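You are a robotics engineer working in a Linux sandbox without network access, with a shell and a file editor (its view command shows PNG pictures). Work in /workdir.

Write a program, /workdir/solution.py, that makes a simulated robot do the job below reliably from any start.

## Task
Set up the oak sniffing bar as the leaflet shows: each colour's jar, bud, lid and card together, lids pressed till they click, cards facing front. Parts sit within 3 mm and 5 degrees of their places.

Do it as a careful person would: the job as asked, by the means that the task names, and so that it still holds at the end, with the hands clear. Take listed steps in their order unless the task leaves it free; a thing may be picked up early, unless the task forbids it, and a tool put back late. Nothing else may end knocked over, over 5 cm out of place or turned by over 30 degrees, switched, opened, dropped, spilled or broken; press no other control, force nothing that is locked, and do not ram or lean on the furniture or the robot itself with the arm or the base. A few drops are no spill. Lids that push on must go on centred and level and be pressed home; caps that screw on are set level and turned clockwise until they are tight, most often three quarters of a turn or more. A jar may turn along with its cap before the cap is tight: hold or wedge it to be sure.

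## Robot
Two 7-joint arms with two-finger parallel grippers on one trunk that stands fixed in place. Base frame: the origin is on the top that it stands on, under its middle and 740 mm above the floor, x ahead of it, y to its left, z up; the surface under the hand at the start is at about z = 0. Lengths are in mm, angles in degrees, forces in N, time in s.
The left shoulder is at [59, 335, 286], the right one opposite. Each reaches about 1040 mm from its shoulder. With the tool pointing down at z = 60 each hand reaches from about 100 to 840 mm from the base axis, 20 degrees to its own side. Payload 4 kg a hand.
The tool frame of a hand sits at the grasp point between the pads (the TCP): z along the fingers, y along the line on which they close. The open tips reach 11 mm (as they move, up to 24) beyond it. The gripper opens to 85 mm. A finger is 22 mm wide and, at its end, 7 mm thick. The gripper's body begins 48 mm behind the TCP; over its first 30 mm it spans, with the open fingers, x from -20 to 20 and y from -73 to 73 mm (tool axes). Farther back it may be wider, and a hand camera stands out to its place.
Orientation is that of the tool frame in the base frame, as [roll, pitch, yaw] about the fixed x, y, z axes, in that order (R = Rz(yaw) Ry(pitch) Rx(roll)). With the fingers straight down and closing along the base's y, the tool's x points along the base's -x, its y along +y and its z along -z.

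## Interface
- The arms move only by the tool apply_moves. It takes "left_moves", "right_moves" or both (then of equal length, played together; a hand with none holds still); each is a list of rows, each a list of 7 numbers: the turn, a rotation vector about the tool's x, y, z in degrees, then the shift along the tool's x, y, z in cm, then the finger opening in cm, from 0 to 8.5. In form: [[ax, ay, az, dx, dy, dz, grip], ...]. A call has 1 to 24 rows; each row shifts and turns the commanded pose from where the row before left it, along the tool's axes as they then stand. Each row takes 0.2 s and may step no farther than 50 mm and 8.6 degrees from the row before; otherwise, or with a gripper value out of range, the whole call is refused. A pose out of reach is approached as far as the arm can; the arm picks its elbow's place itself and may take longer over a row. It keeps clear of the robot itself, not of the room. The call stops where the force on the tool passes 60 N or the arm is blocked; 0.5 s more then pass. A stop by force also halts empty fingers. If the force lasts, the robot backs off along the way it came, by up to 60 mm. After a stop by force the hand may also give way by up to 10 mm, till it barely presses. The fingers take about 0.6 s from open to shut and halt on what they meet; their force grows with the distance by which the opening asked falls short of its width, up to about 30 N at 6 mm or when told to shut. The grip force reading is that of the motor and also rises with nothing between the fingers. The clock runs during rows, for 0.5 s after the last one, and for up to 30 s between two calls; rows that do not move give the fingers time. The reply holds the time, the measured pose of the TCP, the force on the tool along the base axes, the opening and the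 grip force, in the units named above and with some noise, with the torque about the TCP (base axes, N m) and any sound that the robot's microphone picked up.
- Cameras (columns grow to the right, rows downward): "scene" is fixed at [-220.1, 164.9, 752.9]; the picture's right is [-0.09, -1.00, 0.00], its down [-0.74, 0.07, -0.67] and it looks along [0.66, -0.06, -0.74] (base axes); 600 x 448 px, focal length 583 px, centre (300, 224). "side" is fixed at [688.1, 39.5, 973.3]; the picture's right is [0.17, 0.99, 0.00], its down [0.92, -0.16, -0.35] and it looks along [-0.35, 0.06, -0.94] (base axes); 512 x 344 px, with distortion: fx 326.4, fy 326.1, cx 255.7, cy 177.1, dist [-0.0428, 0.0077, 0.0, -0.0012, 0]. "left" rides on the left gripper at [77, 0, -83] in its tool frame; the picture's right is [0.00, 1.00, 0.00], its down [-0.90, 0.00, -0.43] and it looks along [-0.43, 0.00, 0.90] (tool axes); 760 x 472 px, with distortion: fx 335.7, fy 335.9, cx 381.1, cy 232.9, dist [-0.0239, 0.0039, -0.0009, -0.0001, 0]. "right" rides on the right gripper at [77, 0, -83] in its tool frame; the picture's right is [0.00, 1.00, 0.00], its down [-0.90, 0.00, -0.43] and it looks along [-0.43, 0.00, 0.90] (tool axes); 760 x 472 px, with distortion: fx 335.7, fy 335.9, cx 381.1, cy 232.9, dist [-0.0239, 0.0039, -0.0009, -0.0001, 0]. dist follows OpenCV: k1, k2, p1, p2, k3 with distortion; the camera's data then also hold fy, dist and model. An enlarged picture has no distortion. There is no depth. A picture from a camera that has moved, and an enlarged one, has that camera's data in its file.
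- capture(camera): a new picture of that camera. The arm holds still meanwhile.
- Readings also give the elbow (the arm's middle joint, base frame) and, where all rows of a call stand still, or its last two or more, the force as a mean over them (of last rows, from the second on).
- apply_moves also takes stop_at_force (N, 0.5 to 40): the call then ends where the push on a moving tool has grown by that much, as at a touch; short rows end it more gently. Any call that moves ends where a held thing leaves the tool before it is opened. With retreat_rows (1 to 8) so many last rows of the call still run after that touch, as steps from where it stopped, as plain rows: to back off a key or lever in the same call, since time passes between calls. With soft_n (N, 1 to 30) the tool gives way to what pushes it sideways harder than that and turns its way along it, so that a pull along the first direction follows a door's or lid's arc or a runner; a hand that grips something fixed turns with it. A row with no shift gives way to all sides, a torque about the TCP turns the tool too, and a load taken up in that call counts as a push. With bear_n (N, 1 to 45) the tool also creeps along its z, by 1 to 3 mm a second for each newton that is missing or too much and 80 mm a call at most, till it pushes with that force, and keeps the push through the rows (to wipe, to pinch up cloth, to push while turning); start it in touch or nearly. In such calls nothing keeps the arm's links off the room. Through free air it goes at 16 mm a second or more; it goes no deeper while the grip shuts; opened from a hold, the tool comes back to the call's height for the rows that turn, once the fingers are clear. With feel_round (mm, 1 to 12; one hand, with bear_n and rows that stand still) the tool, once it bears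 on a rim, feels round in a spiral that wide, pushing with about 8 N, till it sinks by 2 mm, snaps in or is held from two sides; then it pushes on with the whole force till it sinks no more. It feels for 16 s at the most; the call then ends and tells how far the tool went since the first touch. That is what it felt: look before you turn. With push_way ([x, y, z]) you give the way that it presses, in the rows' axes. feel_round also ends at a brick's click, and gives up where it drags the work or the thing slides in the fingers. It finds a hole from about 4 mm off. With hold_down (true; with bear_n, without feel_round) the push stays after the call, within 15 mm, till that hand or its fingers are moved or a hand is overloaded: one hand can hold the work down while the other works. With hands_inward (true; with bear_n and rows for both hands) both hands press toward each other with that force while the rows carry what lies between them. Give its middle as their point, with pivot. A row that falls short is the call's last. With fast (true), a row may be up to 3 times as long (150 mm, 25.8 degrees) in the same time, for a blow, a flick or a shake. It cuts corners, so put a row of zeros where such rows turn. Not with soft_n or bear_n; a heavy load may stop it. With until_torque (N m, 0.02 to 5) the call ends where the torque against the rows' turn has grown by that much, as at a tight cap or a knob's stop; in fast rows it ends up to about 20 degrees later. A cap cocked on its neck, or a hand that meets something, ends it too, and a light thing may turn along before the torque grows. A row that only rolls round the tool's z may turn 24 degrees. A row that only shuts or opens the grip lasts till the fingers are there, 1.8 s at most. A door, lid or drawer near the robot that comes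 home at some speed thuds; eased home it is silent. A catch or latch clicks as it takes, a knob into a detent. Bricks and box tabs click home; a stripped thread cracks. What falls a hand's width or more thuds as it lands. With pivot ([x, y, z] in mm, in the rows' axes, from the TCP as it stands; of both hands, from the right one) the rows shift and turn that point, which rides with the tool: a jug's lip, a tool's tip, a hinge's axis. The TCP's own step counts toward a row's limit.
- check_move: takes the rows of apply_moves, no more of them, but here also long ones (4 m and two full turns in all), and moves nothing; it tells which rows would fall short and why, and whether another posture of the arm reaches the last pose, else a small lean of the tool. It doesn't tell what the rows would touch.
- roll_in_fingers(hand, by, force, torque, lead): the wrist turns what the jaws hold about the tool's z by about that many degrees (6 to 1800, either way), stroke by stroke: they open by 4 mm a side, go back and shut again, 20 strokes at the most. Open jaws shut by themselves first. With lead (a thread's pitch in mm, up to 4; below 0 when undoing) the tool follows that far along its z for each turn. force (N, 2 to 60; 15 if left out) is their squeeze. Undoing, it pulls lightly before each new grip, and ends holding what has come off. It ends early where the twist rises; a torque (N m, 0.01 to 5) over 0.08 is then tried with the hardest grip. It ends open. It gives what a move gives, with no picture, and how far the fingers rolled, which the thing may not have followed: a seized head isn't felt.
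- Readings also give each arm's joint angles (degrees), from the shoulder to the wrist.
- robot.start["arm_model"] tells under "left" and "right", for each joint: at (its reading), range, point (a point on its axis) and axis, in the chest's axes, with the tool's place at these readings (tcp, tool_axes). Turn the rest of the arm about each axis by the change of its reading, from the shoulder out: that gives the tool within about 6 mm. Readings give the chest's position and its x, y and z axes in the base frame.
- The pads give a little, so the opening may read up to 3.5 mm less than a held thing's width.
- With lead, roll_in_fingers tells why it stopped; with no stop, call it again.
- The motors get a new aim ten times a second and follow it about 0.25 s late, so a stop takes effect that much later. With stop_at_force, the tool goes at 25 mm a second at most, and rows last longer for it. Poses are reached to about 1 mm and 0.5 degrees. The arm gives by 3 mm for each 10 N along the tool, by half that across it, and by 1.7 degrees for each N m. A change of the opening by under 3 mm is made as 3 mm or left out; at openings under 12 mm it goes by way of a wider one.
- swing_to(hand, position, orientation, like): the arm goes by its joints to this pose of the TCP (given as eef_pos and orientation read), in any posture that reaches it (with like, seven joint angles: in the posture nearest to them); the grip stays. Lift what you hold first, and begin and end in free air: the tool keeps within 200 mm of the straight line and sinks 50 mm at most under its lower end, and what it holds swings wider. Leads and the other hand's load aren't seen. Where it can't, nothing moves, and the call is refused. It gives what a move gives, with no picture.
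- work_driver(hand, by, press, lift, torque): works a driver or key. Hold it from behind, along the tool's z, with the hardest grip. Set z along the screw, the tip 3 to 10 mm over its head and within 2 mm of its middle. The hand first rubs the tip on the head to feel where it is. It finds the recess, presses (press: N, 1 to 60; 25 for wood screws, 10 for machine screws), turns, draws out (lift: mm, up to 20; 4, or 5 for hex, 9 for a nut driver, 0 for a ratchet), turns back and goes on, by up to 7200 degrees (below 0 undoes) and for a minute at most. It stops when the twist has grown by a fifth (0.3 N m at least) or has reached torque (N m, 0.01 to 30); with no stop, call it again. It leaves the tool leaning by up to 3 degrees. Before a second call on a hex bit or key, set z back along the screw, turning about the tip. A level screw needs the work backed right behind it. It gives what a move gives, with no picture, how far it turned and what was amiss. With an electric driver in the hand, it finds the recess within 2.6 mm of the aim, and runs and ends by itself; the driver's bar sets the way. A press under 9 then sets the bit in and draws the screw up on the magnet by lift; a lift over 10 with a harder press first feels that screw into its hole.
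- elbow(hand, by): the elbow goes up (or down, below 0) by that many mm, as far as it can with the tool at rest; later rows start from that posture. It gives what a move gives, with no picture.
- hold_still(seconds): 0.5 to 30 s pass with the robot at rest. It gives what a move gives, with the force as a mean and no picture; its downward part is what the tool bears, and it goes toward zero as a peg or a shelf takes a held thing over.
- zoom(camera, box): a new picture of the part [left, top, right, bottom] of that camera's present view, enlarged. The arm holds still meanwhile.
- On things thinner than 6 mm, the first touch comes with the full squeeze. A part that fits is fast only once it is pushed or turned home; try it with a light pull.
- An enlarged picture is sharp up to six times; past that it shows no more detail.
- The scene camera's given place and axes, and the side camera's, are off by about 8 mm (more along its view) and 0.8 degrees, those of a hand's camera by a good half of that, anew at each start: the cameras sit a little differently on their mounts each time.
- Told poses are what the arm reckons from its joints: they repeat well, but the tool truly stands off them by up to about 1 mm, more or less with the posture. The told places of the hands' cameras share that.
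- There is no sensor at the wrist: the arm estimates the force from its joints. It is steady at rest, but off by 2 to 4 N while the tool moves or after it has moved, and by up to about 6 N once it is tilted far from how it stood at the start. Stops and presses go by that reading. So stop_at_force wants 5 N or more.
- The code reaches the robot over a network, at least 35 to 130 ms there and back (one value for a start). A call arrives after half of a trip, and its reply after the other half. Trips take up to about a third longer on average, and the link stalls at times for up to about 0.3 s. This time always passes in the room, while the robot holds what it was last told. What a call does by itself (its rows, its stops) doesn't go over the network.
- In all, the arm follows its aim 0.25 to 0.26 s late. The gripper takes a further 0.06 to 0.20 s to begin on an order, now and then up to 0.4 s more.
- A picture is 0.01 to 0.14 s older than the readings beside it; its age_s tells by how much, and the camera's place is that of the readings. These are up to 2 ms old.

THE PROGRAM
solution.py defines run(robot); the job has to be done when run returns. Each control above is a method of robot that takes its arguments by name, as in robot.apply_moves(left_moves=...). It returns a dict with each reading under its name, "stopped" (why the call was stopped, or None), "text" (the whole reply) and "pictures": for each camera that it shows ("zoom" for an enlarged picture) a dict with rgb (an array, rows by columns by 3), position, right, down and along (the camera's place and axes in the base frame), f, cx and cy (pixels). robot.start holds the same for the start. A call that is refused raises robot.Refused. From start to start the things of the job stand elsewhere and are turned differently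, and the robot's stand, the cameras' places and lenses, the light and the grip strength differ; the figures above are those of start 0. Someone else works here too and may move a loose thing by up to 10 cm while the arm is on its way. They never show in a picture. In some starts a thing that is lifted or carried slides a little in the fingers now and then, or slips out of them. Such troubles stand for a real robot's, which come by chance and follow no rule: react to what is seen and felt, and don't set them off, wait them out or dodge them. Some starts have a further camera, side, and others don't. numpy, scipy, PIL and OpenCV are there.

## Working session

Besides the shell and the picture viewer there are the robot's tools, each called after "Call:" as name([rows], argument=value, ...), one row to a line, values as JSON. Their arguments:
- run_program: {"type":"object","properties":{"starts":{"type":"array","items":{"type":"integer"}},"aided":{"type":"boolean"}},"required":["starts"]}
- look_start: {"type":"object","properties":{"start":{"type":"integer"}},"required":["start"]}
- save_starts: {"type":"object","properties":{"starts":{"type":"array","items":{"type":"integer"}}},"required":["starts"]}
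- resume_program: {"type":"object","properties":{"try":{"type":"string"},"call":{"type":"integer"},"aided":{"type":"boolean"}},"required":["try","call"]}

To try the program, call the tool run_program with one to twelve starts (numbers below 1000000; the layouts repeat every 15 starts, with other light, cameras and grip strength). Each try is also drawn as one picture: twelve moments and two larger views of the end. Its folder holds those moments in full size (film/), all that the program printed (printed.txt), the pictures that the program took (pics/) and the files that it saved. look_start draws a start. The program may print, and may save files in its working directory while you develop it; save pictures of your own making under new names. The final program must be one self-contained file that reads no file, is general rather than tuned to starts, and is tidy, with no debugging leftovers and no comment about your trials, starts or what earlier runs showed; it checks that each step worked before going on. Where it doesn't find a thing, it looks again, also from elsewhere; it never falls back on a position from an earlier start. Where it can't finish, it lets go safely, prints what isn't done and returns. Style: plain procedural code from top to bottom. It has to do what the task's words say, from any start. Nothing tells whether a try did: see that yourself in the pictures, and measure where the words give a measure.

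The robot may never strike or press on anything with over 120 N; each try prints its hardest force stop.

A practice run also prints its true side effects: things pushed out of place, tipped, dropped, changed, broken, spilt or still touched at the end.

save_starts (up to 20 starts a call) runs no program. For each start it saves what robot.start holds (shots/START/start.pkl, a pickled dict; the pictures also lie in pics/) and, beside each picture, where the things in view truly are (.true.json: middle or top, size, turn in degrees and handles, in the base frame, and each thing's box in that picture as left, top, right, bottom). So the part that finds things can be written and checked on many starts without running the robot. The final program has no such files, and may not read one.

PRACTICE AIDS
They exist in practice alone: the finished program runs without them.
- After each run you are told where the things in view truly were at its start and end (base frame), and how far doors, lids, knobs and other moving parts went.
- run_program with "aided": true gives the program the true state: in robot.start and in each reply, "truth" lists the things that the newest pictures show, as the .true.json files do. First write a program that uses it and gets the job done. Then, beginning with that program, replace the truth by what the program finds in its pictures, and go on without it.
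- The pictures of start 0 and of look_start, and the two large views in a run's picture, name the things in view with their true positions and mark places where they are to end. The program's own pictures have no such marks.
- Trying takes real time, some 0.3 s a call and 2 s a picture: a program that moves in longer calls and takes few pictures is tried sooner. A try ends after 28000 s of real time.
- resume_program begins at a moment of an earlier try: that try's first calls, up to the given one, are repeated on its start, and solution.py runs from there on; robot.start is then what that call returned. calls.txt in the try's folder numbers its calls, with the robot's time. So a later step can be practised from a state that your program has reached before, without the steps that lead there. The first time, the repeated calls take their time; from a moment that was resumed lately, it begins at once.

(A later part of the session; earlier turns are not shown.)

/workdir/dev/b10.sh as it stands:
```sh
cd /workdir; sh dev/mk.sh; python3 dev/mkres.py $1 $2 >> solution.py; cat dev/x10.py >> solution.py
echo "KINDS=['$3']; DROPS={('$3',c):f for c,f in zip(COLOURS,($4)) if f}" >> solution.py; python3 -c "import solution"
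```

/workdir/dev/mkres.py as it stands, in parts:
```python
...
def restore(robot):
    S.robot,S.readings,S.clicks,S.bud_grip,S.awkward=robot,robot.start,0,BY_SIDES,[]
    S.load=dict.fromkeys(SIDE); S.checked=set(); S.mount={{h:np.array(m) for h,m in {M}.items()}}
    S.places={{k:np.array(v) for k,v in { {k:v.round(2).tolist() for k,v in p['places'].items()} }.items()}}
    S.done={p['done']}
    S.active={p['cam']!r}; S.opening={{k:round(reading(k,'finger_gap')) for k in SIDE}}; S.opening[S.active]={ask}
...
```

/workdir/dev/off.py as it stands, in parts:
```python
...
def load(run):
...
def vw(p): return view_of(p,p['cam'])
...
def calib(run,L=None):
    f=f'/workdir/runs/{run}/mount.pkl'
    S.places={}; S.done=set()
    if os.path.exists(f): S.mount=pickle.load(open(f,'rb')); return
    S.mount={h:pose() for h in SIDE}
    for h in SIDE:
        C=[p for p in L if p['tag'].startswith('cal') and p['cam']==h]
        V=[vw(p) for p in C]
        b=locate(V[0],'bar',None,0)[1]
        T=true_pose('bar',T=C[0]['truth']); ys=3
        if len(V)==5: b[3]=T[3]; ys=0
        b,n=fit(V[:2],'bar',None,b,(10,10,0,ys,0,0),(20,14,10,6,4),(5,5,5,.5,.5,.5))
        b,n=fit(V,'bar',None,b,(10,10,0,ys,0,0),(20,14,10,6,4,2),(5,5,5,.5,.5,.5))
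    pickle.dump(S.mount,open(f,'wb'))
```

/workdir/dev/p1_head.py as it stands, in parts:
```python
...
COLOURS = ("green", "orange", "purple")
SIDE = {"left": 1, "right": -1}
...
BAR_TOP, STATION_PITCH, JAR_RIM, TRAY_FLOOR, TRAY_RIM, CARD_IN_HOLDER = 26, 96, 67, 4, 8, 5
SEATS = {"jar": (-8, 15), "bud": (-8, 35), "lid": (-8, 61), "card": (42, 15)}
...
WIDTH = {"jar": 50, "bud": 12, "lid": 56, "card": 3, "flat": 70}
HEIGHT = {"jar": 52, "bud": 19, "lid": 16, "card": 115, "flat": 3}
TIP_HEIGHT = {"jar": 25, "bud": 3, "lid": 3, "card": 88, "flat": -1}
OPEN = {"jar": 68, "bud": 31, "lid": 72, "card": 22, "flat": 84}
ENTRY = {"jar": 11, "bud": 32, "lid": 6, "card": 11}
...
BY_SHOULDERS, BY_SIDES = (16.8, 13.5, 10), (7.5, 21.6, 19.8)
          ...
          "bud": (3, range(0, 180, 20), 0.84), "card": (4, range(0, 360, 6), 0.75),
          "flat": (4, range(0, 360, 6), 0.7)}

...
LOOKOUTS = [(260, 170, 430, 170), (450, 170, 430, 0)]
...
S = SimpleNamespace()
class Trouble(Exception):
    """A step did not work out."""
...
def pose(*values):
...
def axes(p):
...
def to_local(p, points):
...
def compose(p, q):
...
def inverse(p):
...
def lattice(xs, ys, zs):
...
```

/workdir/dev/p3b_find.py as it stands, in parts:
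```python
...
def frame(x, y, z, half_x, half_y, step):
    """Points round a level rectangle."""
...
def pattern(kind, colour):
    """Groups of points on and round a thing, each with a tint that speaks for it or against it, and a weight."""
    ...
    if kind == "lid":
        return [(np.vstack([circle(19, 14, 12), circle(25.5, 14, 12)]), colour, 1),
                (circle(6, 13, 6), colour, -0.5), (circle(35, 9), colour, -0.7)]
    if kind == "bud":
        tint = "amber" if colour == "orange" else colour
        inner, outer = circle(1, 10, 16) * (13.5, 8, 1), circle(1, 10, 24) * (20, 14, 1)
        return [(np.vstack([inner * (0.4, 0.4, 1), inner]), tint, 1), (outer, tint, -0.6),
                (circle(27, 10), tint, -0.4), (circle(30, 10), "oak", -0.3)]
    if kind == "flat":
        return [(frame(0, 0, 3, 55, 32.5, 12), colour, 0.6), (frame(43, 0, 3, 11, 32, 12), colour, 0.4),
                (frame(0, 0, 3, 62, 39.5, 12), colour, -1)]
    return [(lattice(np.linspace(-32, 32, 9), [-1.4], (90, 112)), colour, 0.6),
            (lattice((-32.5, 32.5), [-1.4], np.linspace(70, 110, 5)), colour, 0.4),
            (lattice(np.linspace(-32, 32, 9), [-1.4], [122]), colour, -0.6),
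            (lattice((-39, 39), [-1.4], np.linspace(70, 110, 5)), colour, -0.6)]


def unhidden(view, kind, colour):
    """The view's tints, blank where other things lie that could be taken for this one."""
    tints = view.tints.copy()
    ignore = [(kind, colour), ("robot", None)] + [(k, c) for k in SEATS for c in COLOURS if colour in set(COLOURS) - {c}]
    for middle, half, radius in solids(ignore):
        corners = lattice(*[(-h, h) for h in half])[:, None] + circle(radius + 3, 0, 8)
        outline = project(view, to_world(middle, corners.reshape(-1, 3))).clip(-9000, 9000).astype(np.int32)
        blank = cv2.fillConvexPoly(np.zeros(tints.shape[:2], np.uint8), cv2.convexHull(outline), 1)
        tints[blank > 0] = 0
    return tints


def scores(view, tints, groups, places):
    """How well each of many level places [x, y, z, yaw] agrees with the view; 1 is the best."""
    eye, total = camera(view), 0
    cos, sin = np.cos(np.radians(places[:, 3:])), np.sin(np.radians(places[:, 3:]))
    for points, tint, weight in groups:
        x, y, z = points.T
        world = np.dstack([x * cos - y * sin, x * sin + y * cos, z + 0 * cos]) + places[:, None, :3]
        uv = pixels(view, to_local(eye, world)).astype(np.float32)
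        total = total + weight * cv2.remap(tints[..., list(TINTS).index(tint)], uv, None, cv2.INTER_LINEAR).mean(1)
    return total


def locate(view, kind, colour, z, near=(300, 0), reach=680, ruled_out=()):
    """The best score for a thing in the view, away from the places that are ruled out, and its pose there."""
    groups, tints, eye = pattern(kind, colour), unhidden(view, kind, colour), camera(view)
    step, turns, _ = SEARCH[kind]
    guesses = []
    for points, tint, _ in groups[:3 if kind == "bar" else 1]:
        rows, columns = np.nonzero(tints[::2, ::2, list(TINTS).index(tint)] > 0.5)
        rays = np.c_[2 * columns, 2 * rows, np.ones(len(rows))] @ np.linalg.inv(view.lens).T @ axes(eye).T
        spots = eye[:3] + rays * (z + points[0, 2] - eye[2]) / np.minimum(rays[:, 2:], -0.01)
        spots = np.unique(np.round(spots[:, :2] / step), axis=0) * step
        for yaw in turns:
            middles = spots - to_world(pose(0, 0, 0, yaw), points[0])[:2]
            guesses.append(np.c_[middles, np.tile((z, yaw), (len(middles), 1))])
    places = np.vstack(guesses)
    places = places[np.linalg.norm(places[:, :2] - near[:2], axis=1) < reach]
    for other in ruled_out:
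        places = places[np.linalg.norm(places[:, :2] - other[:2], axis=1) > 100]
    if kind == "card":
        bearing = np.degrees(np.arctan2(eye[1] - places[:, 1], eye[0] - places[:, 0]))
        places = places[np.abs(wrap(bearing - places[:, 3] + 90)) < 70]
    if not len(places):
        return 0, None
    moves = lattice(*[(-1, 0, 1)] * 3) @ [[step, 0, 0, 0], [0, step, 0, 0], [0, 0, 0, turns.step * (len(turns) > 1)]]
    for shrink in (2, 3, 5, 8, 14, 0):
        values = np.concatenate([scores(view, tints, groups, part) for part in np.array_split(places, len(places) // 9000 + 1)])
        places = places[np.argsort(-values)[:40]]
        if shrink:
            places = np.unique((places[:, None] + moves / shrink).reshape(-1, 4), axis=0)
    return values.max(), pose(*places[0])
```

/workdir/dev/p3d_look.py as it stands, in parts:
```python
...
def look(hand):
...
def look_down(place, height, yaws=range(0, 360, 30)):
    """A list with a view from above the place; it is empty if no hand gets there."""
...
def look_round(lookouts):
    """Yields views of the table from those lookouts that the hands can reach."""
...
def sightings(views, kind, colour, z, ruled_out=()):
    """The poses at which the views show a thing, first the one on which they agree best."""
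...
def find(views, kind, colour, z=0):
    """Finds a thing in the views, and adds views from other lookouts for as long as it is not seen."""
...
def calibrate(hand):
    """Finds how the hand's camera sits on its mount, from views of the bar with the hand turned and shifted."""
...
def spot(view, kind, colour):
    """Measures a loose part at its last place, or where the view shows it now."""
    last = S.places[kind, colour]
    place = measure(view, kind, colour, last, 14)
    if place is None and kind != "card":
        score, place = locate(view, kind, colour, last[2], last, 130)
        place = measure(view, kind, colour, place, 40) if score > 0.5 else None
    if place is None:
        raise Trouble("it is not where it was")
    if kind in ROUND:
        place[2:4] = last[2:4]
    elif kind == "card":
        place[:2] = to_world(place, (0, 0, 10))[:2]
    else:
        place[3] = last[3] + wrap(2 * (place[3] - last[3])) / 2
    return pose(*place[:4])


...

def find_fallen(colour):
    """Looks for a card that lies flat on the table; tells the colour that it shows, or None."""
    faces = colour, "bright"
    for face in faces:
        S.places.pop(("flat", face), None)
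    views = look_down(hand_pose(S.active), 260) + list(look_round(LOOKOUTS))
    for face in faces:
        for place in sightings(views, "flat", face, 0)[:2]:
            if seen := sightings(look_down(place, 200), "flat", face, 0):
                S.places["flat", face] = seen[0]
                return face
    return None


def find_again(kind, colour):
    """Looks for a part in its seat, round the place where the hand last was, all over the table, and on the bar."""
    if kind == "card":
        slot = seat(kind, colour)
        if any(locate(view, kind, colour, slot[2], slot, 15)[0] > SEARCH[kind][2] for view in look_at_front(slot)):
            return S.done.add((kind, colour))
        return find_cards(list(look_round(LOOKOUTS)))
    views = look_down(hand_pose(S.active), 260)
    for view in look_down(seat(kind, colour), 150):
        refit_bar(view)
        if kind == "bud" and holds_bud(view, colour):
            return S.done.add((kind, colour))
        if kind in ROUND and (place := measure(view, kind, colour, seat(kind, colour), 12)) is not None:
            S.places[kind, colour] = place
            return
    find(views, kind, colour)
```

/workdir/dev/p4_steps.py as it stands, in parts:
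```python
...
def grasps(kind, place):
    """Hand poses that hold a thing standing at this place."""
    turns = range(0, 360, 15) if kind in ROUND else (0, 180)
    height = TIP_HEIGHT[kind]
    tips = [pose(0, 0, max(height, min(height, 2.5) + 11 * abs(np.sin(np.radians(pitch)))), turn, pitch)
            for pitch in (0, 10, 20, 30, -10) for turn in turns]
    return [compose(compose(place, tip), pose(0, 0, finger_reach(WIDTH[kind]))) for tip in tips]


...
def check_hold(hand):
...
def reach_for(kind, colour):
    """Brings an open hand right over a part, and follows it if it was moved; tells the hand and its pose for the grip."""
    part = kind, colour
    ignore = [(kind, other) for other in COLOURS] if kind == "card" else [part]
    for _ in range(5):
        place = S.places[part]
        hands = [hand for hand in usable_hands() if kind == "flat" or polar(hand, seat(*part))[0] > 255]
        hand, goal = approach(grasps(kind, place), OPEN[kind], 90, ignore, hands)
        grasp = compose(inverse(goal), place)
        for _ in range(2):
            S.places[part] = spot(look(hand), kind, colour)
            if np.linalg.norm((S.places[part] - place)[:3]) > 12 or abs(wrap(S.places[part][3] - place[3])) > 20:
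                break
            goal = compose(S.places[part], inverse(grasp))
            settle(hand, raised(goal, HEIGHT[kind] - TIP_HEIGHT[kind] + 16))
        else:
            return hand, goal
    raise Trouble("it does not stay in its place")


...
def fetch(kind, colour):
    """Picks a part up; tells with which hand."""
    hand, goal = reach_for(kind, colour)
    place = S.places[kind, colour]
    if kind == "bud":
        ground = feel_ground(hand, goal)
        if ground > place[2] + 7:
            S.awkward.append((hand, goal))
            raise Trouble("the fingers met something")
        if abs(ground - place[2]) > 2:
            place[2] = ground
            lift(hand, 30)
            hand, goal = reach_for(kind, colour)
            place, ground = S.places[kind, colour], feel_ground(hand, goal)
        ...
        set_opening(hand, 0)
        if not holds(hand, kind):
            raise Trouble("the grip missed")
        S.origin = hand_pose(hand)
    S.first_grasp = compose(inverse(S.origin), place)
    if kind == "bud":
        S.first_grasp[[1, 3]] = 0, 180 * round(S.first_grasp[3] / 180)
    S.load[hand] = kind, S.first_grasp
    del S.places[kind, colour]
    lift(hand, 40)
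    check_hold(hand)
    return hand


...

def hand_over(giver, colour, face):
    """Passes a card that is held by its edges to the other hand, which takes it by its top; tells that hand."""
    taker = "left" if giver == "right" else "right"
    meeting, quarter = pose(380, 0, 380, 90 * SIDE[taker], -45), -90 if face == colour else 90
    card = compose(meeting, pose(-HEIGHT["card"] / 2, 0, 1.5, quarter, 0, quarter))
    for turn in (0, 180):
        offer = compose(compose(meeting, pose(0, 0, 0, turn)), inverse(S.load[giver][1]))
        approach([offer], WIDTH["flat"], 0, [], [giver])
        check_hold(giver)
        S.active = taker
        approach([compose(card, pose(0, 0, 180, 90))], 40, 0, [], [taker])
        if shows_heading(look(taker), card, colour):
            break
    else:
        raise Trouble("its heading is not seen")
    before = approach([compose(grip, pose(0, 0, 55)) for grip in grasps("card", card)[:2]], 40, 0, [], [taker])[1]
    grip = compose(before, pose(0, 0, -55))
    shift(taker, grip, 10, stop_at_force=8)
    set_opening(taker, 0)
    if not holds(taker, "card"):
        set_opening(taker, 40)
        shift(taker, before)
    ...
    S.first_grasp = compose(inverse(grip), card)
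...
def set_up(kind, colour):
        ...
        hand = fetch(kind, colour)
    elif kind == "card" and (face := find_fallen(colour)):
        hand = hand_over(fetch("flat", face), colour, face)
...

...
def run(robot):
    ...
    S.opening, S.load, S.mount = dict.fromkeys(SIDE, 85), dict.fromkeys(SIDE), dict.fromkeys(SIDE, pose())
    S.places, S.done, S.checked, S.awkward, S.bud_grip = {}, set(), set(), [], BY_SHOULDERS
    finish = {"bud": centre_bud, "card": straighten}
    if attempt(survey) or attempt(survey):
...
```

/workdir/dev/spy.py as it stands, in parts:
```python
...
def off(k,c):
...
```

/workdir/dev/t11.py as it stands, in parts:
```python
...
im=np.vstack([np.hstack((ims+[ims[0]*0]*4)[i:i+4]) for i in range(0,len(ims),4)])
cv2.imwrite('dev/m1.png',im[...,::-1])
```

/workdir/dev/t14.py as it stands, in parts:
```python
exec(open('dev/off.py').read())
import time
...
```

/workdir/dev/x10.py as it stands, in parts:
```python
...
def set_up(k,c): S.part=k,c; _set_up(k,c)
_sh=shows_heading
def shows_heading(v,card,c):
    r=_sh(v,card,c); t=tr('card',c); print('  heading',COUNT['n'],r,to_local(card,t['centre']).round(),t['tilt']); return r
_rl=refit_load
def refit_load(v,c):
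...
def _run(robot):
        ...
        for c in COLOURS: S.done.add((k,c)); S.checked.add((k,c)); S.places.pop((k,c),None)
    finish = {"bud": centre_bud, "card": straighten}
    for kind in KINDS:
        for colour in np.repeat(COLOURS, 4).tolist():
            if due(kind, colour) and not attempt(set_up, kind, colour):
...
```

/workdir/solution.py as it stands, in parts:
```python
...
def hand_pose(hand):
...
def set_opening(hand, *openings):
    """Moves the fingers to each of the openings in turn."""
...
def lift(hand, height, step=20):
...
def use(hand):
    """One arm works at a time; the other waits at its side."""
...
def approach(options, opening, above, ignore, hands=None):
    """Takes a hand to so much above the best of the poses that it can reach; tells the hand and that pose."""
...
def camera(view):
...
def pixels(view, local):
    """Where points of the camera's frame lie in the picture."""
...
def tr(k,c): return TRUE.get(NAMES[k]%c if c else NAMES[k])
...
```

Call:
resume_program(try="075_start51", call=548, aided=true)

```text
start 51: the program ran to its end; ended at 1769 s after 691 calls; force stops 0; side effects: none; picture: runs/079_start51/film.png
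truly, at the start (base frame, mm): oak jar bar middle [342.0, -66.0, 14.0], turned -50.0 degrees; green sniffing jar middle [16.0, 133.0, 26.0], turned -60.0 degrees; green bud middle [423.0, -354.0, 14.0], turned 38.0 degrees; green name card middle [567.0, -270.0, 63.0], turned -58.0 degrees; orange sniffing jar middle [141.0, 97.0, 26.0], turned -78.0 degrees; orange bud middle [352.0, -290.0, 14.0], turned 52.0 degrees; orange name card middle [599.0, -249.0, 63.0], turned -58.0 degrees; purple sniffing jar middle [77.0, -125.0, 26.0], turned -6.0 degrees; purple bud middle [387.0, -322.0, 14.0], turned 66.0 degrees; purple name card middle [535.0, -290.0, 63.0], turned -58.0 degrees; green lens lid middle [303.0, 240.0, 8.0], turned -63.0 degrees; orange lens lid middle [213.0, 181.0, 8.0], turned -69.0 degrees; purple lens lid middle [182.0, 319.0, 8.0], turned -29.0 degrees; leaflet middle [550.0, 85.0, 133.0], turned -36.0 degrees; sample tray middle [387.0, -322.0, 4.0], turned -42.0 degrees; card holder middle [566.0, -270.0, 13.0], turned -58.0 degrees
truly, at the end (base frame, mm): oak jar bar middle [342.0, -66.0, 14.0], turned -50.0 degrees; green sniffing jar middle [274.0, 3.0, 41.0], turned 175.0 degrees; green bud middle [274.0, 1.0, 45.0], turned -49.0 degrees; green name card middle [315.0, 37.0, 72.0], turned 130.0 degrees; orange sniffing jar middle [336.0, -71.0, 41.0], turned 115.0 degrees; orange bud middle [335.0, -69.0, 45.0], turned 134.0 degrees; orange name card middle [377.0, -37.0, 72.0], turned 130.0 degrees; purple sniffing jar middle [398.0, -144.0, 41.0], turned 36.0 degrees; purple bud middle [399.0, -144.0, 45.0], turned 130.0 degrees; purple name card middle [321.0, -222.0, 15.0], turned -47.0 degrees; green lens lid middle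 [274.0, 3.0, 69.0], turned -82.0 degrees; orange lens lid middle [336.0, -71.0, 69.0], turned -74.0 degrees; purple lens lid middle [398.0, -144.0, 69.0], turned -79.0 degrees; leaflet middle [550.0, 85.0, 133.0], turned -36.0 degrees
DROP green 16 [73.0, 162.0, 2.0] -126.0 90 [0.0, 3.0] bar [-348.  -60.    2.]
TROUBLE 16 set_up card green dropped
  MOVED 61 green name card by 513 z381 t135
  heading 61 True [ 1. -1. 58.] 135
  MOVED 74 green name card by 261 z131 t180
  MOVED 78 green name card by 42 z89 t179
  blocked 91 card 16.2
  MOVED 107 green name card by 21 z72 t176
  CARD? card green 112 -1.5 -0,4,-0 y0 t176
DROP orange 129 [151.0, 40.0, 2.0] -10.0 90 [0.0, 3.0] bar [-204.  -78.    2.]
TROUBLE 129 set_up card orange dropped
TROUBLE 164 set_up card orange the grip missed
TROUBLE 190 set_up card orange no hand finds a clear way there
  MOVED 233 orange name card by 438 z379 t135
  heading 233 True [-1. -1. 55.] 135
  MOVED 246 orange name card by 258 z124 t179
  MOVED 251 orange name card by 38 z88 t179
  blocked 269 card 16.6
  blocked 295 card 12.4
  blocked 311 card 10.0
  blocked 332 card 19.4
  !! stopped 333 stopped in row 2 (left hand): it sank and bears again, or is held from
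  MOVED 340 orange name card by 14 z72 t176
  CARD? card orange 345 0.5 0,3,-0 y0 t176
DROP purple 369 [321.0, -222.0, 15.0] -47.0 76 [0.0, 31.0] bar [ 106. -116.   15.]
TROUBLE 369 set_up card purple dropped
TROUBLE 481 set_up card purple no view shows the cards
TROUBLE 543 set_up card purple the arm fell short of its goal
TROUBLE 690 set_up card purple no view shows the cards
[('green', True, '-0,4,-0 y0 t176'), ('orange', True, '0,3,-0 y0 t176'), ('purple', False, '10,-158,-58 y3 t76')]
g-2 o0 
691 1769.1
```

```bash
cd /workdir; python3 - <<'EOF'
exec(open('dev/off.py').read())
ims=[]
for run in ('078_start51','079_start51'):
    for p in load(run):
        if p['tag']=='hand_over' or run[2]=='9' and p['n'] in (74,246):
            im=p['rgb'].copy(); cv2.putText(im,'%s %d'%(run[:3],p['n']),(5,25),0,.8,(255,0,0),2); ims.append(im[:400,140:620])
ims+=[ims[0]*0]*(-len(ims)%4)
cv2.imwrite('dev/m1.png',np.vstack([np.hstack(ims[i:i+4]) for i in range(0,len(ims),4)])[...,::-1])
EOF
```

```text
(no output)
```

View /workdir/dev/m1.png

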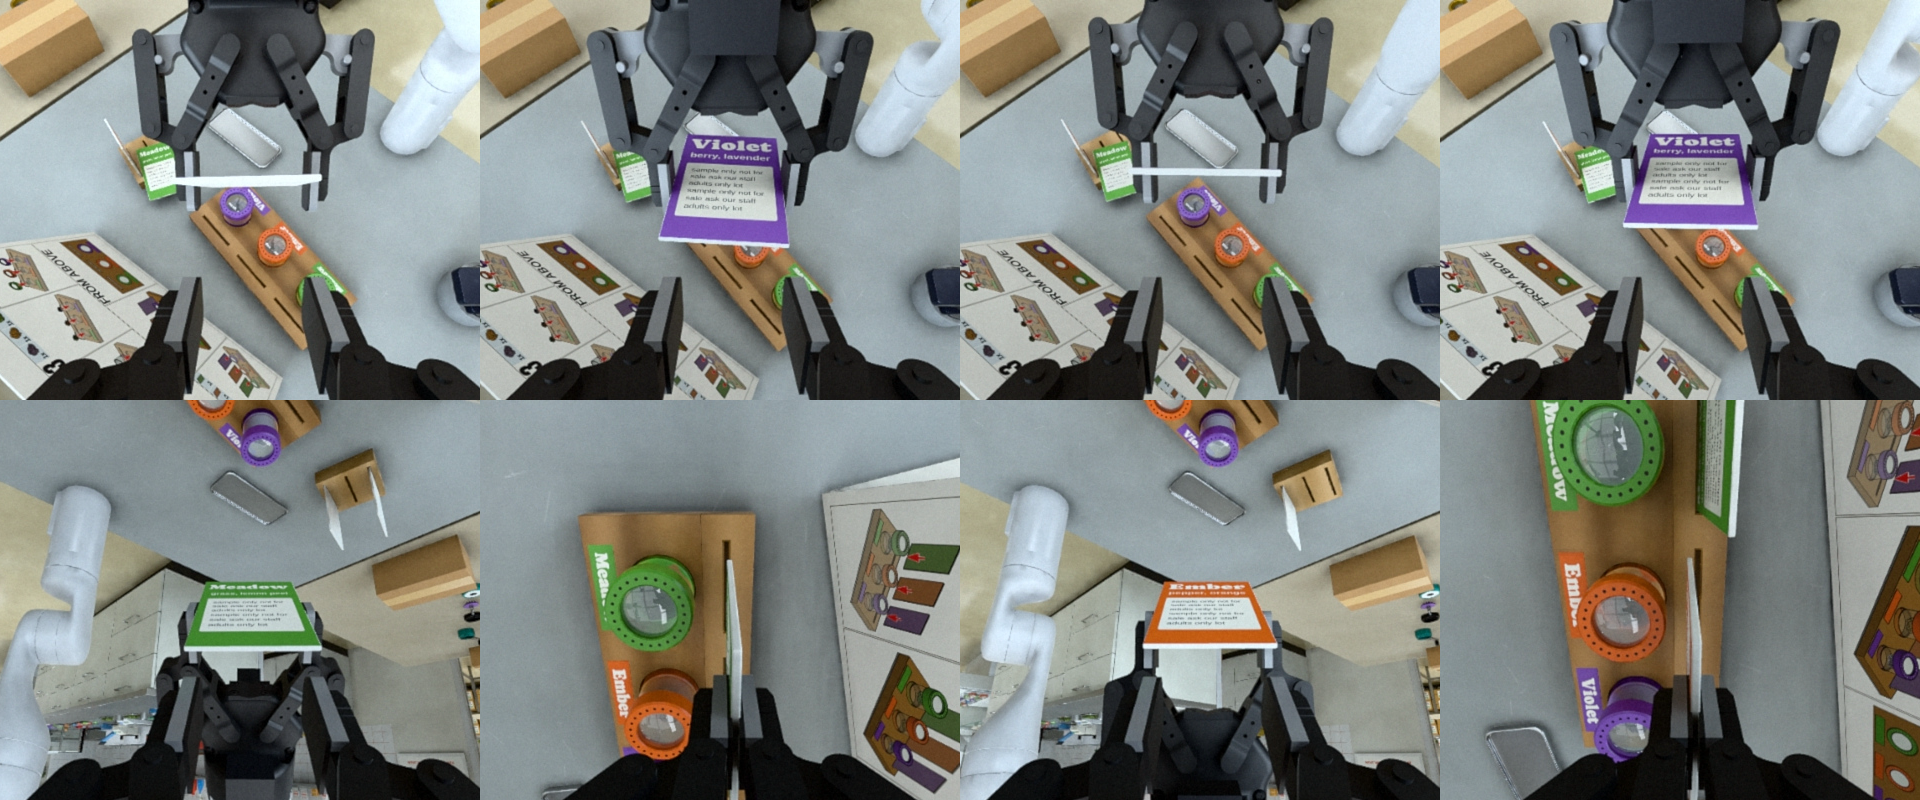

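```bash
cd /workdir; grep -E "load|entry" runs/079_start51/said.txt | head -24; sed -n '160,165p;182,190p' runs/079_start51/trace.txt | cut -c1-220 | sed 's/ q\[[^]]*\]//'; sed -n '286,290p' runs/078_start51/trace.txt | cut -c1-150
```

```text
  load 74 [ 0.6 -2.9 59.5] [-1.1  2.9 -0.6  0.2  0.7 -0. ]
  load 78 [ 0.  -3.3 59.7] [-0.8  2.8 -1.1  0.1  0.8 -0.1]
  load 84 [-0.3 -2.9 59.7] [-1.1  2.7 -1.2 -0.1  1.1 -0.1]
  load 90 [-0.1 -3.3 59.8] [-0.4  3.  -1.4  0.1  1.  -0.1]
entry 91 card 16.2
  load 93 [-3.6 -3.7 62.6] [ 4.7  3.5 -3.6 -0.1 -0.8  0. ]
  load 99 [-3.3 -3.1 62.5] [ 4.9  3.1 -3.4 -0.2 -0.8  0.1]
entry 100 card 3.1
  load 246 [ 1.3 -3.1 59.2] [-2.4  3.  -2.8  0.1  0.1 -0. ]
  load 251 [-2.5 -2.8 55.2] [ 3.1  2.9  0.3 -0.9 -1.   0.2]
  load 254 [-1.7 -2.4 51.8] [ 1.7  2.5  3.9 -1.1 -0.8  0.2]
  load 257 [-1.3 -2.5 51.5] [ 1.7  2.7  5.  -1.  -0.9  0.2]
  load 263 [ 0.1 -2.9 60.3] [-2.2  3.4 -1.2 -0.   0.8  0.1]
entry 269 card 16.6
  load 271 [-3.7 -3.4 62. ] [ 1.2  3.3 -2.9  0.  -0.4  0.1]
  load 273 [-1.6 -3.1 56.9] [ 0.7  2.8  2.6 -0.2 -0.7  0.2]
  load 279 [-1.2 -2.9 53.3] [-0.2  2.9  5.4 -0.9 -1.   0.1]
  load 285 [-1.1 -2.1 51.6] [-0.9  1.7  6.7 -1.6 -0.  -0.2]
  load 291 [-0.8 -3.  53.3] [-2.4  1.5  5.6 -0.3  0.3 -0.7]
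entry 295 card 12.4
  load 297 [-2.9 -2.7 54.6] [-1.2  2.   4.8 -0.8 -0.  -0.3]
  load 301 [-1.1 -2.1 53.9] [-2.9  2.6  5.7 -0.8  0.5  0.2]
  load 304 [-1.5 -2.7 55.9] [-2.8  3.2  4.  -0.3  0.9  0.3]
  load 310 [-1.3 -2.9 56.2] [-2.7  2.8  3.9 -0.8  0.9  0.2]
160 shift<settle<reach_for<fetch l [145.8  41.3  34.8  80.4   0.1   0.1] gap 85.0/0.1 ask 84.0 F[0.3, 0.4, 0.4]   
161 look<reach_for<fetch<fetch l [145.8  41.3  34.8  80.4   0.1   0.1] gap 85.0/0.1 ask 84.0 F[0.3, 0.4, 0.4]   
162 shift<settle<reach_for<fetch l [145.4  40.3  35.9  80.4   0.   -0.4] gap 85.0/0.0 ask 84.0 F[-1.9, 1.5, -0.4]   
163 shift<lower<lower<fetch l [145.5  40.3  15.7  80.4   0.   -0.4] gap 85.0/0.1 ask 84.0 F[-0.6, 2.5, 1.6]   
164 set_opening<fetch<fetch<set_up l [143.2  39.   26.2  79.8   0.1  -0.1] gap 0.0/18.4 ask 0.0 F[-6.7, 3.4, 30.1]   
165 set_opening<free_hand<attempt<_run l [143.3  38.8  27.1  79.8   0.1  -0.1] gap 17.8/0.0 ask 18.0 F[-1.6, 0.8, 3.0]   
182 follow<follow<travel<look_round r [ 259.5 -169.5  430.9 -170.2    0.    -0.2] gap 85.0/0.0 ask 85.0 F[-0.5, -1.1, 1.5]   
183 look<look_round<find_fallen<set_up r [ 259.5 -169.5  430.9 -170.2    0.    -0.2] gap 85.0/0.0 ask 85.0 F[-0.5, -1.1, 1.5]   
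184 travel<look_round<find_fallen<set_up r [ 259.5 -169.5  430.9 -170.2    0.    -0.2] gap 85.0/0.0 ask 85.0 F[-0.5, -1.1, 1.5]   every row is in reach
185 follow<follow<travel<look_round r [ 442.9 -170.3  431.3    7.8    0.1   -0.4] gap 85.0/0.1 ask 85.0 F[1.0, -1.2, 0.4]   
186 follow<follow<travel<look_round r [ 449.7 -170.3  430.7    0.3    0.    -0.3] gap 85.0/0.0 ask 85.0 F[0.0, -1.6, 2.1]   
187 look<look_round<find_fallen<set_up r [ 449.7 -170.3  430.7    0.3    0.    -0.3] gap 85.0/0.0 ask 85.0 F[0.0, -1.6, 2.1]   
188 approach<look_down<find_fallen<set_up r [ 449.7 -170.3  430.7    0.3    0.    -0.3] gap 85.0/0.0 ask 85.0 F[0.0, -1.6, 2.1]   every row is in reach
189 follow<follow<approach<look_down r [154.   33.9 200.5 119.8  -0.2  -0.2] gap 85.0/0.0 ask 85.0 F[0.5, 0.3, 2.3]   
190 look<look_down<find_fallen<set_up r [154.   33.9 200.5 119.8  -0.2  -0.2] gap 85.0/0.0 ask 85.0 F[0.5, 0.3, 2.3]   
286 look<reach_for<fetch<fetch r [ 600.  -249.9  159.8  122.3    0.1   -0.3] gap 22.0/0.1 ask 22.0 F[1.3, -1.1, 1.1] q[16, 39, 15, 78, -10, 63, -58]  
287 shift<lower<lower<fetch r [ 600.6 -250.   116.4  122.3    0.1   -0.3] gap 21.7/0.1 ask 22.0 F[0.4, -0.5, 1.4] q[16, 42, 14, 81, -11, 57, -57]   
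288 set_opening<fetch<fetch<set_up r [ 600.4 -250.1  116.5  122.2    0.1   -0.2] gap 2.8/22.8 ask 0.0 F[-0.2, -0.6, 1.8] q[16, 42, 14, 81, -11, 57, -5
289 shift<lift<fetch<fetch r [ 600.  -249.7  156.8  122.3    0.1   -0.3] gap 0.0/23.0 ask 0.0 F[0.2, 0.3, 0.7] q[16, 39, 15, 79, -10, 62, -57] stopped
290 set_opening<free_hand<attempt<_run r [ 600.  -249.7  156.6  122.3    0.1   -0.3] gap 17.8/0.0 ask 18.0 F[0.1, 0.1, 0.7] q[16, 39, 15, 79, -10, 62,
```

```bash
cd /workdir; grep -n "S.mount={" solution.py | cut -c1-260; python3 - <<'EOF'
def sub(f,a,b):
    f='dev/'+f; s=open(f).read(); assert s.count(a)==1,(f,a,s.count(a)); open(f,'w').write(s.replace(a,b))
def cut(f,a,b,new):
    f='dev/'+f; s=open(f).read(); i=s.index(a); j=s.index(b,i); open(f,'w').write(s[:i]+new+s[j:])
sub('p1_head.py','"flat": -1}','"flat": -3}')
sub('p1_head.py','"flat": 84}','"flat": 82}')
sub('p1_head.py','"flat": (4, range(0, 360, 6), 0.7)}','"flat": (5, range(0, 360, 9), 0.3)}')
cut('p3b_find.py','    if kind == "flat":','    return [(lattice(np.linspace(-32, 32, 9), [-1.4], (90','''    if kind == "flat":
        heading, text = (lattice(xs, np.linspace(-22, 22, 7), [3]) for xs in ((16, 22, 28, 34), (-36, -22, -8, 4)))
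        return [(frame(0, 0, 3, 55.7, 33.2, 12), colour, 0.6), (frame(0, 0, 3, 60, 37.5, 12), colour, -1),
                (heading, colour, 0.2 if colour == "bright" else 0.5), (text, colour, 0.2 if colour == "bright" else -0.5)]
''')
cut('p3b_find.py','def unhidden(','    for middle, half','''def unhidden(view, kind, colour, z):
    """The view's tints, blank where other things lie that could be taken for this one."""
    tints = view.tints.copy()
    ignore = [(kind, colour), ("robot", None)] + [(k, c) for k in SEATS for c in COLOURS if colour in set(COLOURS) - {c}]
    if z > BAR_TOP - 5:
        ignore += [("bar", None), ("holder", None)]
''')
cut('p3b_find.py','def scores(','        total = total + weight','''def scores(view, tints, groups, places):
    """How well a pattern at each of many poses agrees with the view; 1 is the best."""
    eye, total = camera(view), 0
    turns, middles = axes(eye).T @ Rotation.from_euler("ZYX", places[:, 3:], degrees=True).as_matrix(), places[:, None, :3]
    for points, tint, weight in groups:
        uv = pixels(view, points @ turns.swapaxes(1, 2) + to_local(eye, middles)).astype(np.float32)
''')
sub('p3b_find.py','unhidden(view, kind, colour), camera','unhidden(view, kind, colour, z), camera')
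sub('p3b_find.py','np.tile((z, yaw), (len','np.tile((z, yaw, 0, 0), (len')
sub('p3b_find.py','''    moves = lattice(*[(-1, 0, 1)] * 3) @ [[step, 0, 0, 0], [0, step, 0, 0], [0, 0, 0, turns.step * (len(turns) > 1)]]
''','''    moves = lattice(*[(-1, 0, 1)] * 3) @ [pose(step), pose(0, step), pose(0, 0, 0, turns.step * (len(turns) > 1))]
''')
sub('p3b_find.py','''.reshape(-1, 4), axis=0)
    return values.max(), pose(*places[0])
''','''.reshape(-1, 6), axis=0)
    return values.max(), places[0]


def refine(views, kind, colour, place, spread):
    """The best score for a thing near a place, at any height and tilt, and its pose there."""
    dice, groups, places = np.random.default_rng(0), pattern(kind, colour), place[None]
    for shrink in 0.85 ** np.arange(22):
        places = np.vstack([places, dice.choice(places, 2000) + dice.normal(0, spread, (2000, 6)) * shrink])
        values = np.mean([scores(view, view.tints, groups, places) for view in views], axis=0)
        places = places[np.argsort(-values)[:25]]
    return values.max(), places[0]
''')
sub('p3d_look.py','''    if kind == "flat":
        score, place = locate(view, kind, colour, place[2], place, reach)
        return place if score > 0.6 else None
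''','')
sub('p3d_look.py','''    last = S.places[kind, colour]
''','''    last = S.places[kind, colour]
    if kind == "flat":
        return refine([view], kind, colour, last, (2, 2, 0, 1, 0, 0))[1]
''')
cut('p3d_look.py','def find_fallen(','def find_again(','''def find_fallen(colour):
    """Looks for a card that has fallen over and lies flat or leans on something; tells the tint it shows, or None."""
    faces, found = (colour, "bright"), []
    for face in faces:
        S.places.pop(("flat", face), None)
    views = look_down(hand_pose(S.active), 260) + list(look_round(LOOKOUTS))
    for face in faces:
        visited = []
        while len(visited) < 2 and (seen := sightings(views, "flat", face, BAR_TOP, visited)):
            visited.append(seen[0])
            if close := [view for yaw in (0, 120, 240) for view in look_down(seen[0], 210, range(yaw, yaw + 90, 30))]:
                found.append((*refine(close, "flat", face, seen[0], (15, 15, 15, 15, 20, 12)), face))
    for score, place, face in sorted(found, key=lambda entry: -entry[0]):
        if score > 0.65 and axes(place)[2, 2] > 0.5:
            S.places["flat", face] = place
            return face
    return None


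''')
sub('p3d_look.py','''    find(views, kind, colour)
''','''    try:
        find(views, kind, colour)
    except Trouble:
        find(views, kind, colour, BAR_TOP)
''')
sub('p4_steps.py','''    height = TIP_HEIGHT[kind]
    tips = [pose(0, 0, max(height, min(height, 2.5) + 11 * abs(np.sin(np.radians(pitch)))), turn, pitch)
            for pitch in (0, 10, 20, 30, -10) for turn in turns]
''','''    height, along = TIP_HEIGHT[kind], (0, -20, 20) if kind == "flat" else (0,)
    tips = [pose(x, 0, max(height, min(height, 2.5) + 11 * abs(np.sin(np.radians(pitch)))), turn, pitch)
            for x in along for pitch in (0, 10, 20, 30, -10) for turn in turns]
''')
sub('p4_steps.py','''if kind == "card" else [part]
    for _ in range(5):
        place = S.places[part]
''','''if kind == "card" else [part]
    for _ in range(5):
        place = S.places[part]
        if kind != "flat" and abs(place[2] - BAR_TOP) < 5:
            ignore = [part, ("bar", None), ("holder", None)]
''')
sub('p4_steps.py','''    if kind == "bud":
        S.first_grasp[[1, 3]]''','''    if kind in ("bud", "flat"):
        S.first_grasp[[1, 3]]''')
sub('p4_steps.py','''    del S.places[kind, colour]
    lift(hand, 40)
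''','''    del S.places[kind, colour]
    S.lifted.add((kind, colour))
    lift(hand, 40)
''')
cut('p4_steps.py','def shows_heading(','    before = approach','''def hand_over(giver, colour, face):
    """Passes a card that is held by its edges to the other hand, which takes it by its top; tells that hand."""
    taker = "left" if giver == "right" else "right"
    meeting = pose(380, 0, 380, 90 * SIDE[taker], -45)
    printed_side = meeting if face == colour else compose(meeting, pose(0, 0, 3, 0, 0, 180))
    for turn in (0, 180):
        offer = compose(compose(meeting, pose(0, 0, 0, turn)), inverse(S.load[giver][1]))
        approach([offer], WIDTH["flat"], 0, [], [giver])
        check_hold(giver)
        S.active = taker
        approach([compose(printed_side, pose(130, 0, 15, 0, 90))], 30, 0, [], [taker])
        score, place = refine([look(taker)], "flat", colour, printed_side, (2, 5, 5, 1, 7, 2))
        if score > 0.65:
            break
    else:
        raise Trouble("its heading is not seen")
    card = compose(place, pose(-HEIGHT["card"] / 2, 0, 1.5, -90, 0, -90))
''')
sub('p4_steps.py','for grip in grasps("card", card)[:2]], 40, 0','for grip in grasps("card", card)[:2]], 30, 0')
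sub('p4_steps.py','set_opening(taker, 40)','set_opening(taker, 30)')
sub('p4_steps.py','elif kind == "card" and (face :=','elif kind == "card" and (kind, colour) in S.lifted and (face :=')
sub('p4_steps.py','''    S.places, S.done, S.checked, S.awkward, S.bud_grip = {}, set(), set(), [], BY_SHOULDERS
''','''    S.places, S.lifted, S.done, S.checked, S.awkward, S.bud_grip = {}, set(), set(), set(), [], BY_SHOULDERS
''')
sub('mkres.py','S.checked=set();','S.checked=set(); S.lifted=set();')
cut('x10.py','_sh=shows_heading','_rl=refit_load','''_rf=refine
def refine(views,k,c,place,spread):
    r=_rf(views,k,c,place,spread); t=tr(*S.part); who=inspect.stack()[1].function
    (say if who=='spot' else print)('  refine',who[:4],COUNT['n'],c,len(views),'%.2f'%r[0],to_local(r[1],t['centre']).round(),r[1][4:].round(),'t',t['tilt']); return r
''')
sub('x10.py','''    finish = {''','''    for h in SIDE:
        if not S.mount[h].any(): use(h); calibrate(h)
    finish = {''')
sub('x10.py','np.repeat(COLOURS, 4)','np.repeat(COLOURS, 3)')
EOF
cat > dev/t14.py <<'EOF'
exec(open('dev/off.py').read())
import time
for run in ('078_start51','079_start51'):
    for p in load(run):
        if p['tag']=='hand_over':
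            S.mount[p['cam']]=p['mount']; v=vw(p); t=time.time()
            c={61:'green',233:'orange'}.get(p['n'],'purple'); m=pose(380,0,380,90*SIDE[p['cam']],-45)
            ps=m if c=='purple' else compose(m,pose(0,0,3,0,0,180))
            for flip in (0,180):
                s,pl=refine([v],'flat',c,compose(ps,pose(0,0,0,flip)),(2,5,5,1,7,2))
                print(run,p['n'],flip,round(s,2),to_local(pl,p['truth'][c+' name card']['centre']).round(),pl[3:].round(),p['truth'][c+' name card']['tilt'],round(time.time()-t,1))
L=load('075_start51'); S.places={}; S.done=set(); v=vw(L[0])
for k,c in(('bar',None),('leaflet',None),('jar','purple'),('card','green')):
    t=time.time(); print(k,locate(v,k,c,0),round(time.time()-t,2))
EOF
python3 dev/t14.py
```

```text
1440:    S.load=dict.fromkeys(SIDE); S.checked=set(); S.mount={h:np.array(m) for h,m in {'left': [0.0, 0.0, 0.0, 0.0, 0.0, 0.0], 'right': [-0.6045117051818857, 2.312760660620281, -2.6257076241919504, -0.29127781550848353, 0.047289783419720136, -0.2971529479321
078_start51 691 0 0.2 [15.  4. 13.] [ 91. -24.  -1.] 27 0.3
078_start51 691 180 0.3 [-27.  -7.  31.] [-88.  59.  -8.] 27 0.5
078_start51 708 0 0.82 [ 5. -2. 28.] [ 97. -54. -10.] 116 0.2
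078_start51 708 180 1.06 [-4.  5.  5.] [-94.  28.  -1.] 116 0.5
078_start51 770 0 0.23 [49. -2. 27.] [ 89. -48.   5.] 31 0.3
078_start51 770 180 0.3 [-22. -11.  39.] [-91.  57. -11.] 31 0.5
078_start51 780 0 0.81 [ 4. -2. 25.] [ 97. -54.  -8.] 121 0.3
078_start51 780 180 0.65 [ 6. -5. 40.] [-88.  50.   3.] 121 0.5
079_start51 61 0 0.76 [-10.  -5.   9.] [ 89. -46. 180.] 135 0.2
079_start51 61 180 1.03 [-4.  5.  5.] [ -90.   44. -180.] 135 0.5
079_start51 233 0 0.8 [-6. -4. 11.] [ 89. -46. 181.] 135 0.3
079_start51 233 180 0.98 [-6.  4.  6.] [ -91.   44. -180.] 135 0.5
bar (np.float32(0.79569095), array([346.72, -67.74,   0.  , 310.  ,   0.  ,   0.  ])) 0.12
leaflet (np.float32(0.28314516), array([310.55,  98.01,   0.  , 210.  ,   0.  ,   0.  ])) 0.05
jar (np.float32(0.7605621), array([  86.67, -123.86,    0.  ,    0.  ,    0.  ,    0.  ])) 0.01
card (np.float32(0.43777657), array([ 81.62, 102.11,   0.  ,  60.32,   0.  ,   0.  ])) 0.05
```

```bash
cd /workdir; python3 - <<'EOF'
def sub(f,a,b):
    f='dev/'+f; s=open(f).read(); assert s.count(a)==1,(f,a,s.count(a)); open(f,'w').write(s.replace(a,b))
sub('p4_steps.py','''        score, place = refine([look(taker)], "flat", colour, printed_side, (2, 5, 5, 1, 7, 2))
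        if score > 0.65:
''','''        view, spread = look(taker), (2, 5, 5, 1, 7, 2)
        score, place = refine([view], "flat", colour, printed_side, spread)
        upside_down = refine([view], "flat", colour, compose(printed_side, pose(0, 0, 0, 180)), spread)[0]
        if score > max(upside_down, 0.6):
''')
EOF
sh dev/b10.sh 075_start51 548 card "(200,60,160,8),(200,60,160,-8),(300,-230,160,-8)"
```

```text
(no output)
```

Call:
resume_program(try="075_start51", call=548, aided=true)

```text
start 51: the program ran to its end; ended at 1997 s after 829 calls; force stops 0; side effects: none; picture: runs/080_start51/film.png
truly, at the start (base frame, mm): oak jar bar middle [342.0, -66.0, 14.0], turned -50.0 degrees; green sniffing jar middle [16.0, 133.0, 26.0], turned -60.0 degrees; green bud middle [423.0, -354.0, 14.0], turned 38.0 degrees; green name card middle [567.0, -270.0, 63.0], turned -58.0 degrees; orange sniffing jar middle [141.0, 97.0, 26.0], turned -78.0 degrees; orange bud middle [352.0, -290.0, 14.0], turned 52.0 degrees; orange name card middle [599.0, -249.0, 63.0], turned -58.0 degrees; purple sniffing jar middle [77.0, -125.0, 26.0], turned -6.0 degrees; purple bud middle [387.0, -322.0, 14.0], turned 66.0 degrees; purple name card middle [535.0, -290.0, 63.0], turned -58.0 degrees; green lens lid middle [303.0, 240.0, 8.0], turned -63.0 degrees; orange lens lid middle [213.0, 181.0, 8.0], turned -69.0 degrees; purple lens lid middle [182.0, 319.0, 8.0], turned -29.0 degrees; leaflet middle [550.0, 85.0, 133.0], turned -36.0 degrees; sample tray middle [387.0, -322.0, 4.0], turned -42.0 degrees; card holder middle [566.0, -270.0, 13.0], turned -58.0 degrees
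truly, at the end (base frame, mm): oak jar bar middle [342.0, -66.0, 14.0], turned -50.0 degrees; green sniffing jar middle [274.0, 3.0, 41.0], turned 175.0 degrees; green bud middle [274.0, 1.0, 45.0], turned -49.0 degrees; green name card middle [384.0, 7.0, 23.0], turned -11.0 degrees; orange sniffing jar middle [336.0, -71.0, 41.0], turned 115.0 degrees; orange bud middle [335.0, -69.0, 45.0], turned 134.0 degrees; orange name card middle [144.0, 33.0, 58.0], turned 0.0 degrees; purple sniffing jar middle [398.0, -144.0, 41.0], turned 36.0 degrees; purple bud middle [398.0, -144.0, 45.0], turned 130.0 degrees; purple name card middle [535.0, -290.0, 63.0], turned -58.0 degrees; green lens lid middle [274.0, 3.0, 69.0], turned -82.0 degrees; orange lens lid middle [336.0, -71.0, 69.0], turned -73.0 degrees; purple lens lid middle [398.0, -144.0, 69.0], turned -79.0 degrees; leaflet middle [550.0, 86.0, 133.0], turned -36.0 degrees
DROP green 47 [220.0, 111.0, 2.0] -56.0 90 [0.0, 3.0] bar [-214.   20.    2.]
TROUBLE 47 set_up card green dropped
  refine find 80 green 3 1.07 [1. 1. 3.] [ 2. -1.] t 90
  refine find 91 bright 3 0.61 [ 395. -203.  -84.] [ -1. -24.] t 90
  MOVED 106 green name card by 427 z382 t43
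  refine hand 106 green 1 1.02 [ 2. -1.  2.] [-47.   3.] t 43
  refine hand 106 green 1 0.85 [-28.   4.  -6.] [57.  1.] t 43
  unwind 122 carry left
TROUBLE 123 set_up card green swing_to was refused: it found no way there; nothing moved
  MOVED 133 green name card by 448 z2 t90
  refine find 160 green 3 1.05 [-1.  1.  4.] [ 2. -1.] t 90
  refine find 170 bright 3 0.61 [ 440. -226.  -97.] [ -1. -24.] t 90
  MOVED 190 green name card by 451 z385 t43
  refine hand 190 green 1 1.02 [ 5. -1.  3.] [-47.  -0.] t 43
  refine hand 190 green 1 0.82 [-40.   0.  -2.] [54. -2.] t 43
  unwind 206 carry left
TROUBLE 207 set_up card green swing_to was refused: it found no way there; nothing moved
  MOVED 219 green name card by 362 z23 t104
DROP orange 234 [139.0, 20.0, 2.0] -55.0 90 [0.0, 3.0] bar [-196. -100.    2.]
TROUBLE 234 set_up card orange dropped
  refine find 268 orange 3 0.41 [  93. -218.   50.] [-22.  46.] t 90
  refine find 278 bright 3 1.00 [-1.  0.  6.] [0. 1.] t 90
  refine find 290 bright 3 0.63 [ 397. -105.   35.] [-3. 38.] t 90
  MOVED 306 orange name card by 451 z384 t45
  refine hand 306 orange 1 0.99 [9. 1. 6.] [-46. 178.] t 45
  refine hand 306 orange 1 0.85 [-34.  -0.   3.] [  42. -179.] t 45
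  MOVED 319 orange name card by 251 z136 t0
  MOVED 321 orange name card by 45 z91 t1
  blocked 341 card 17.7
  blocked 356 card 18.5
  blocked 365 card 18.3
  blocked 371 card 18.2
  blocked 387 card 17.2
TROUBLE 389 set_up card orange it does not go in
  MOVED 403 orange name card by 243 z58 t0
  refine find 430 bright 3 0.63 [ 407. -100.   65.] [-4. 28.] t 0
[('green', False, '67,37,-50 y39 t104'), ('orange', False, '-203,-130,-14 y50 t0'), ('purple', False, '200,-38,-10 y-8 t1')]

827 1997.0
```

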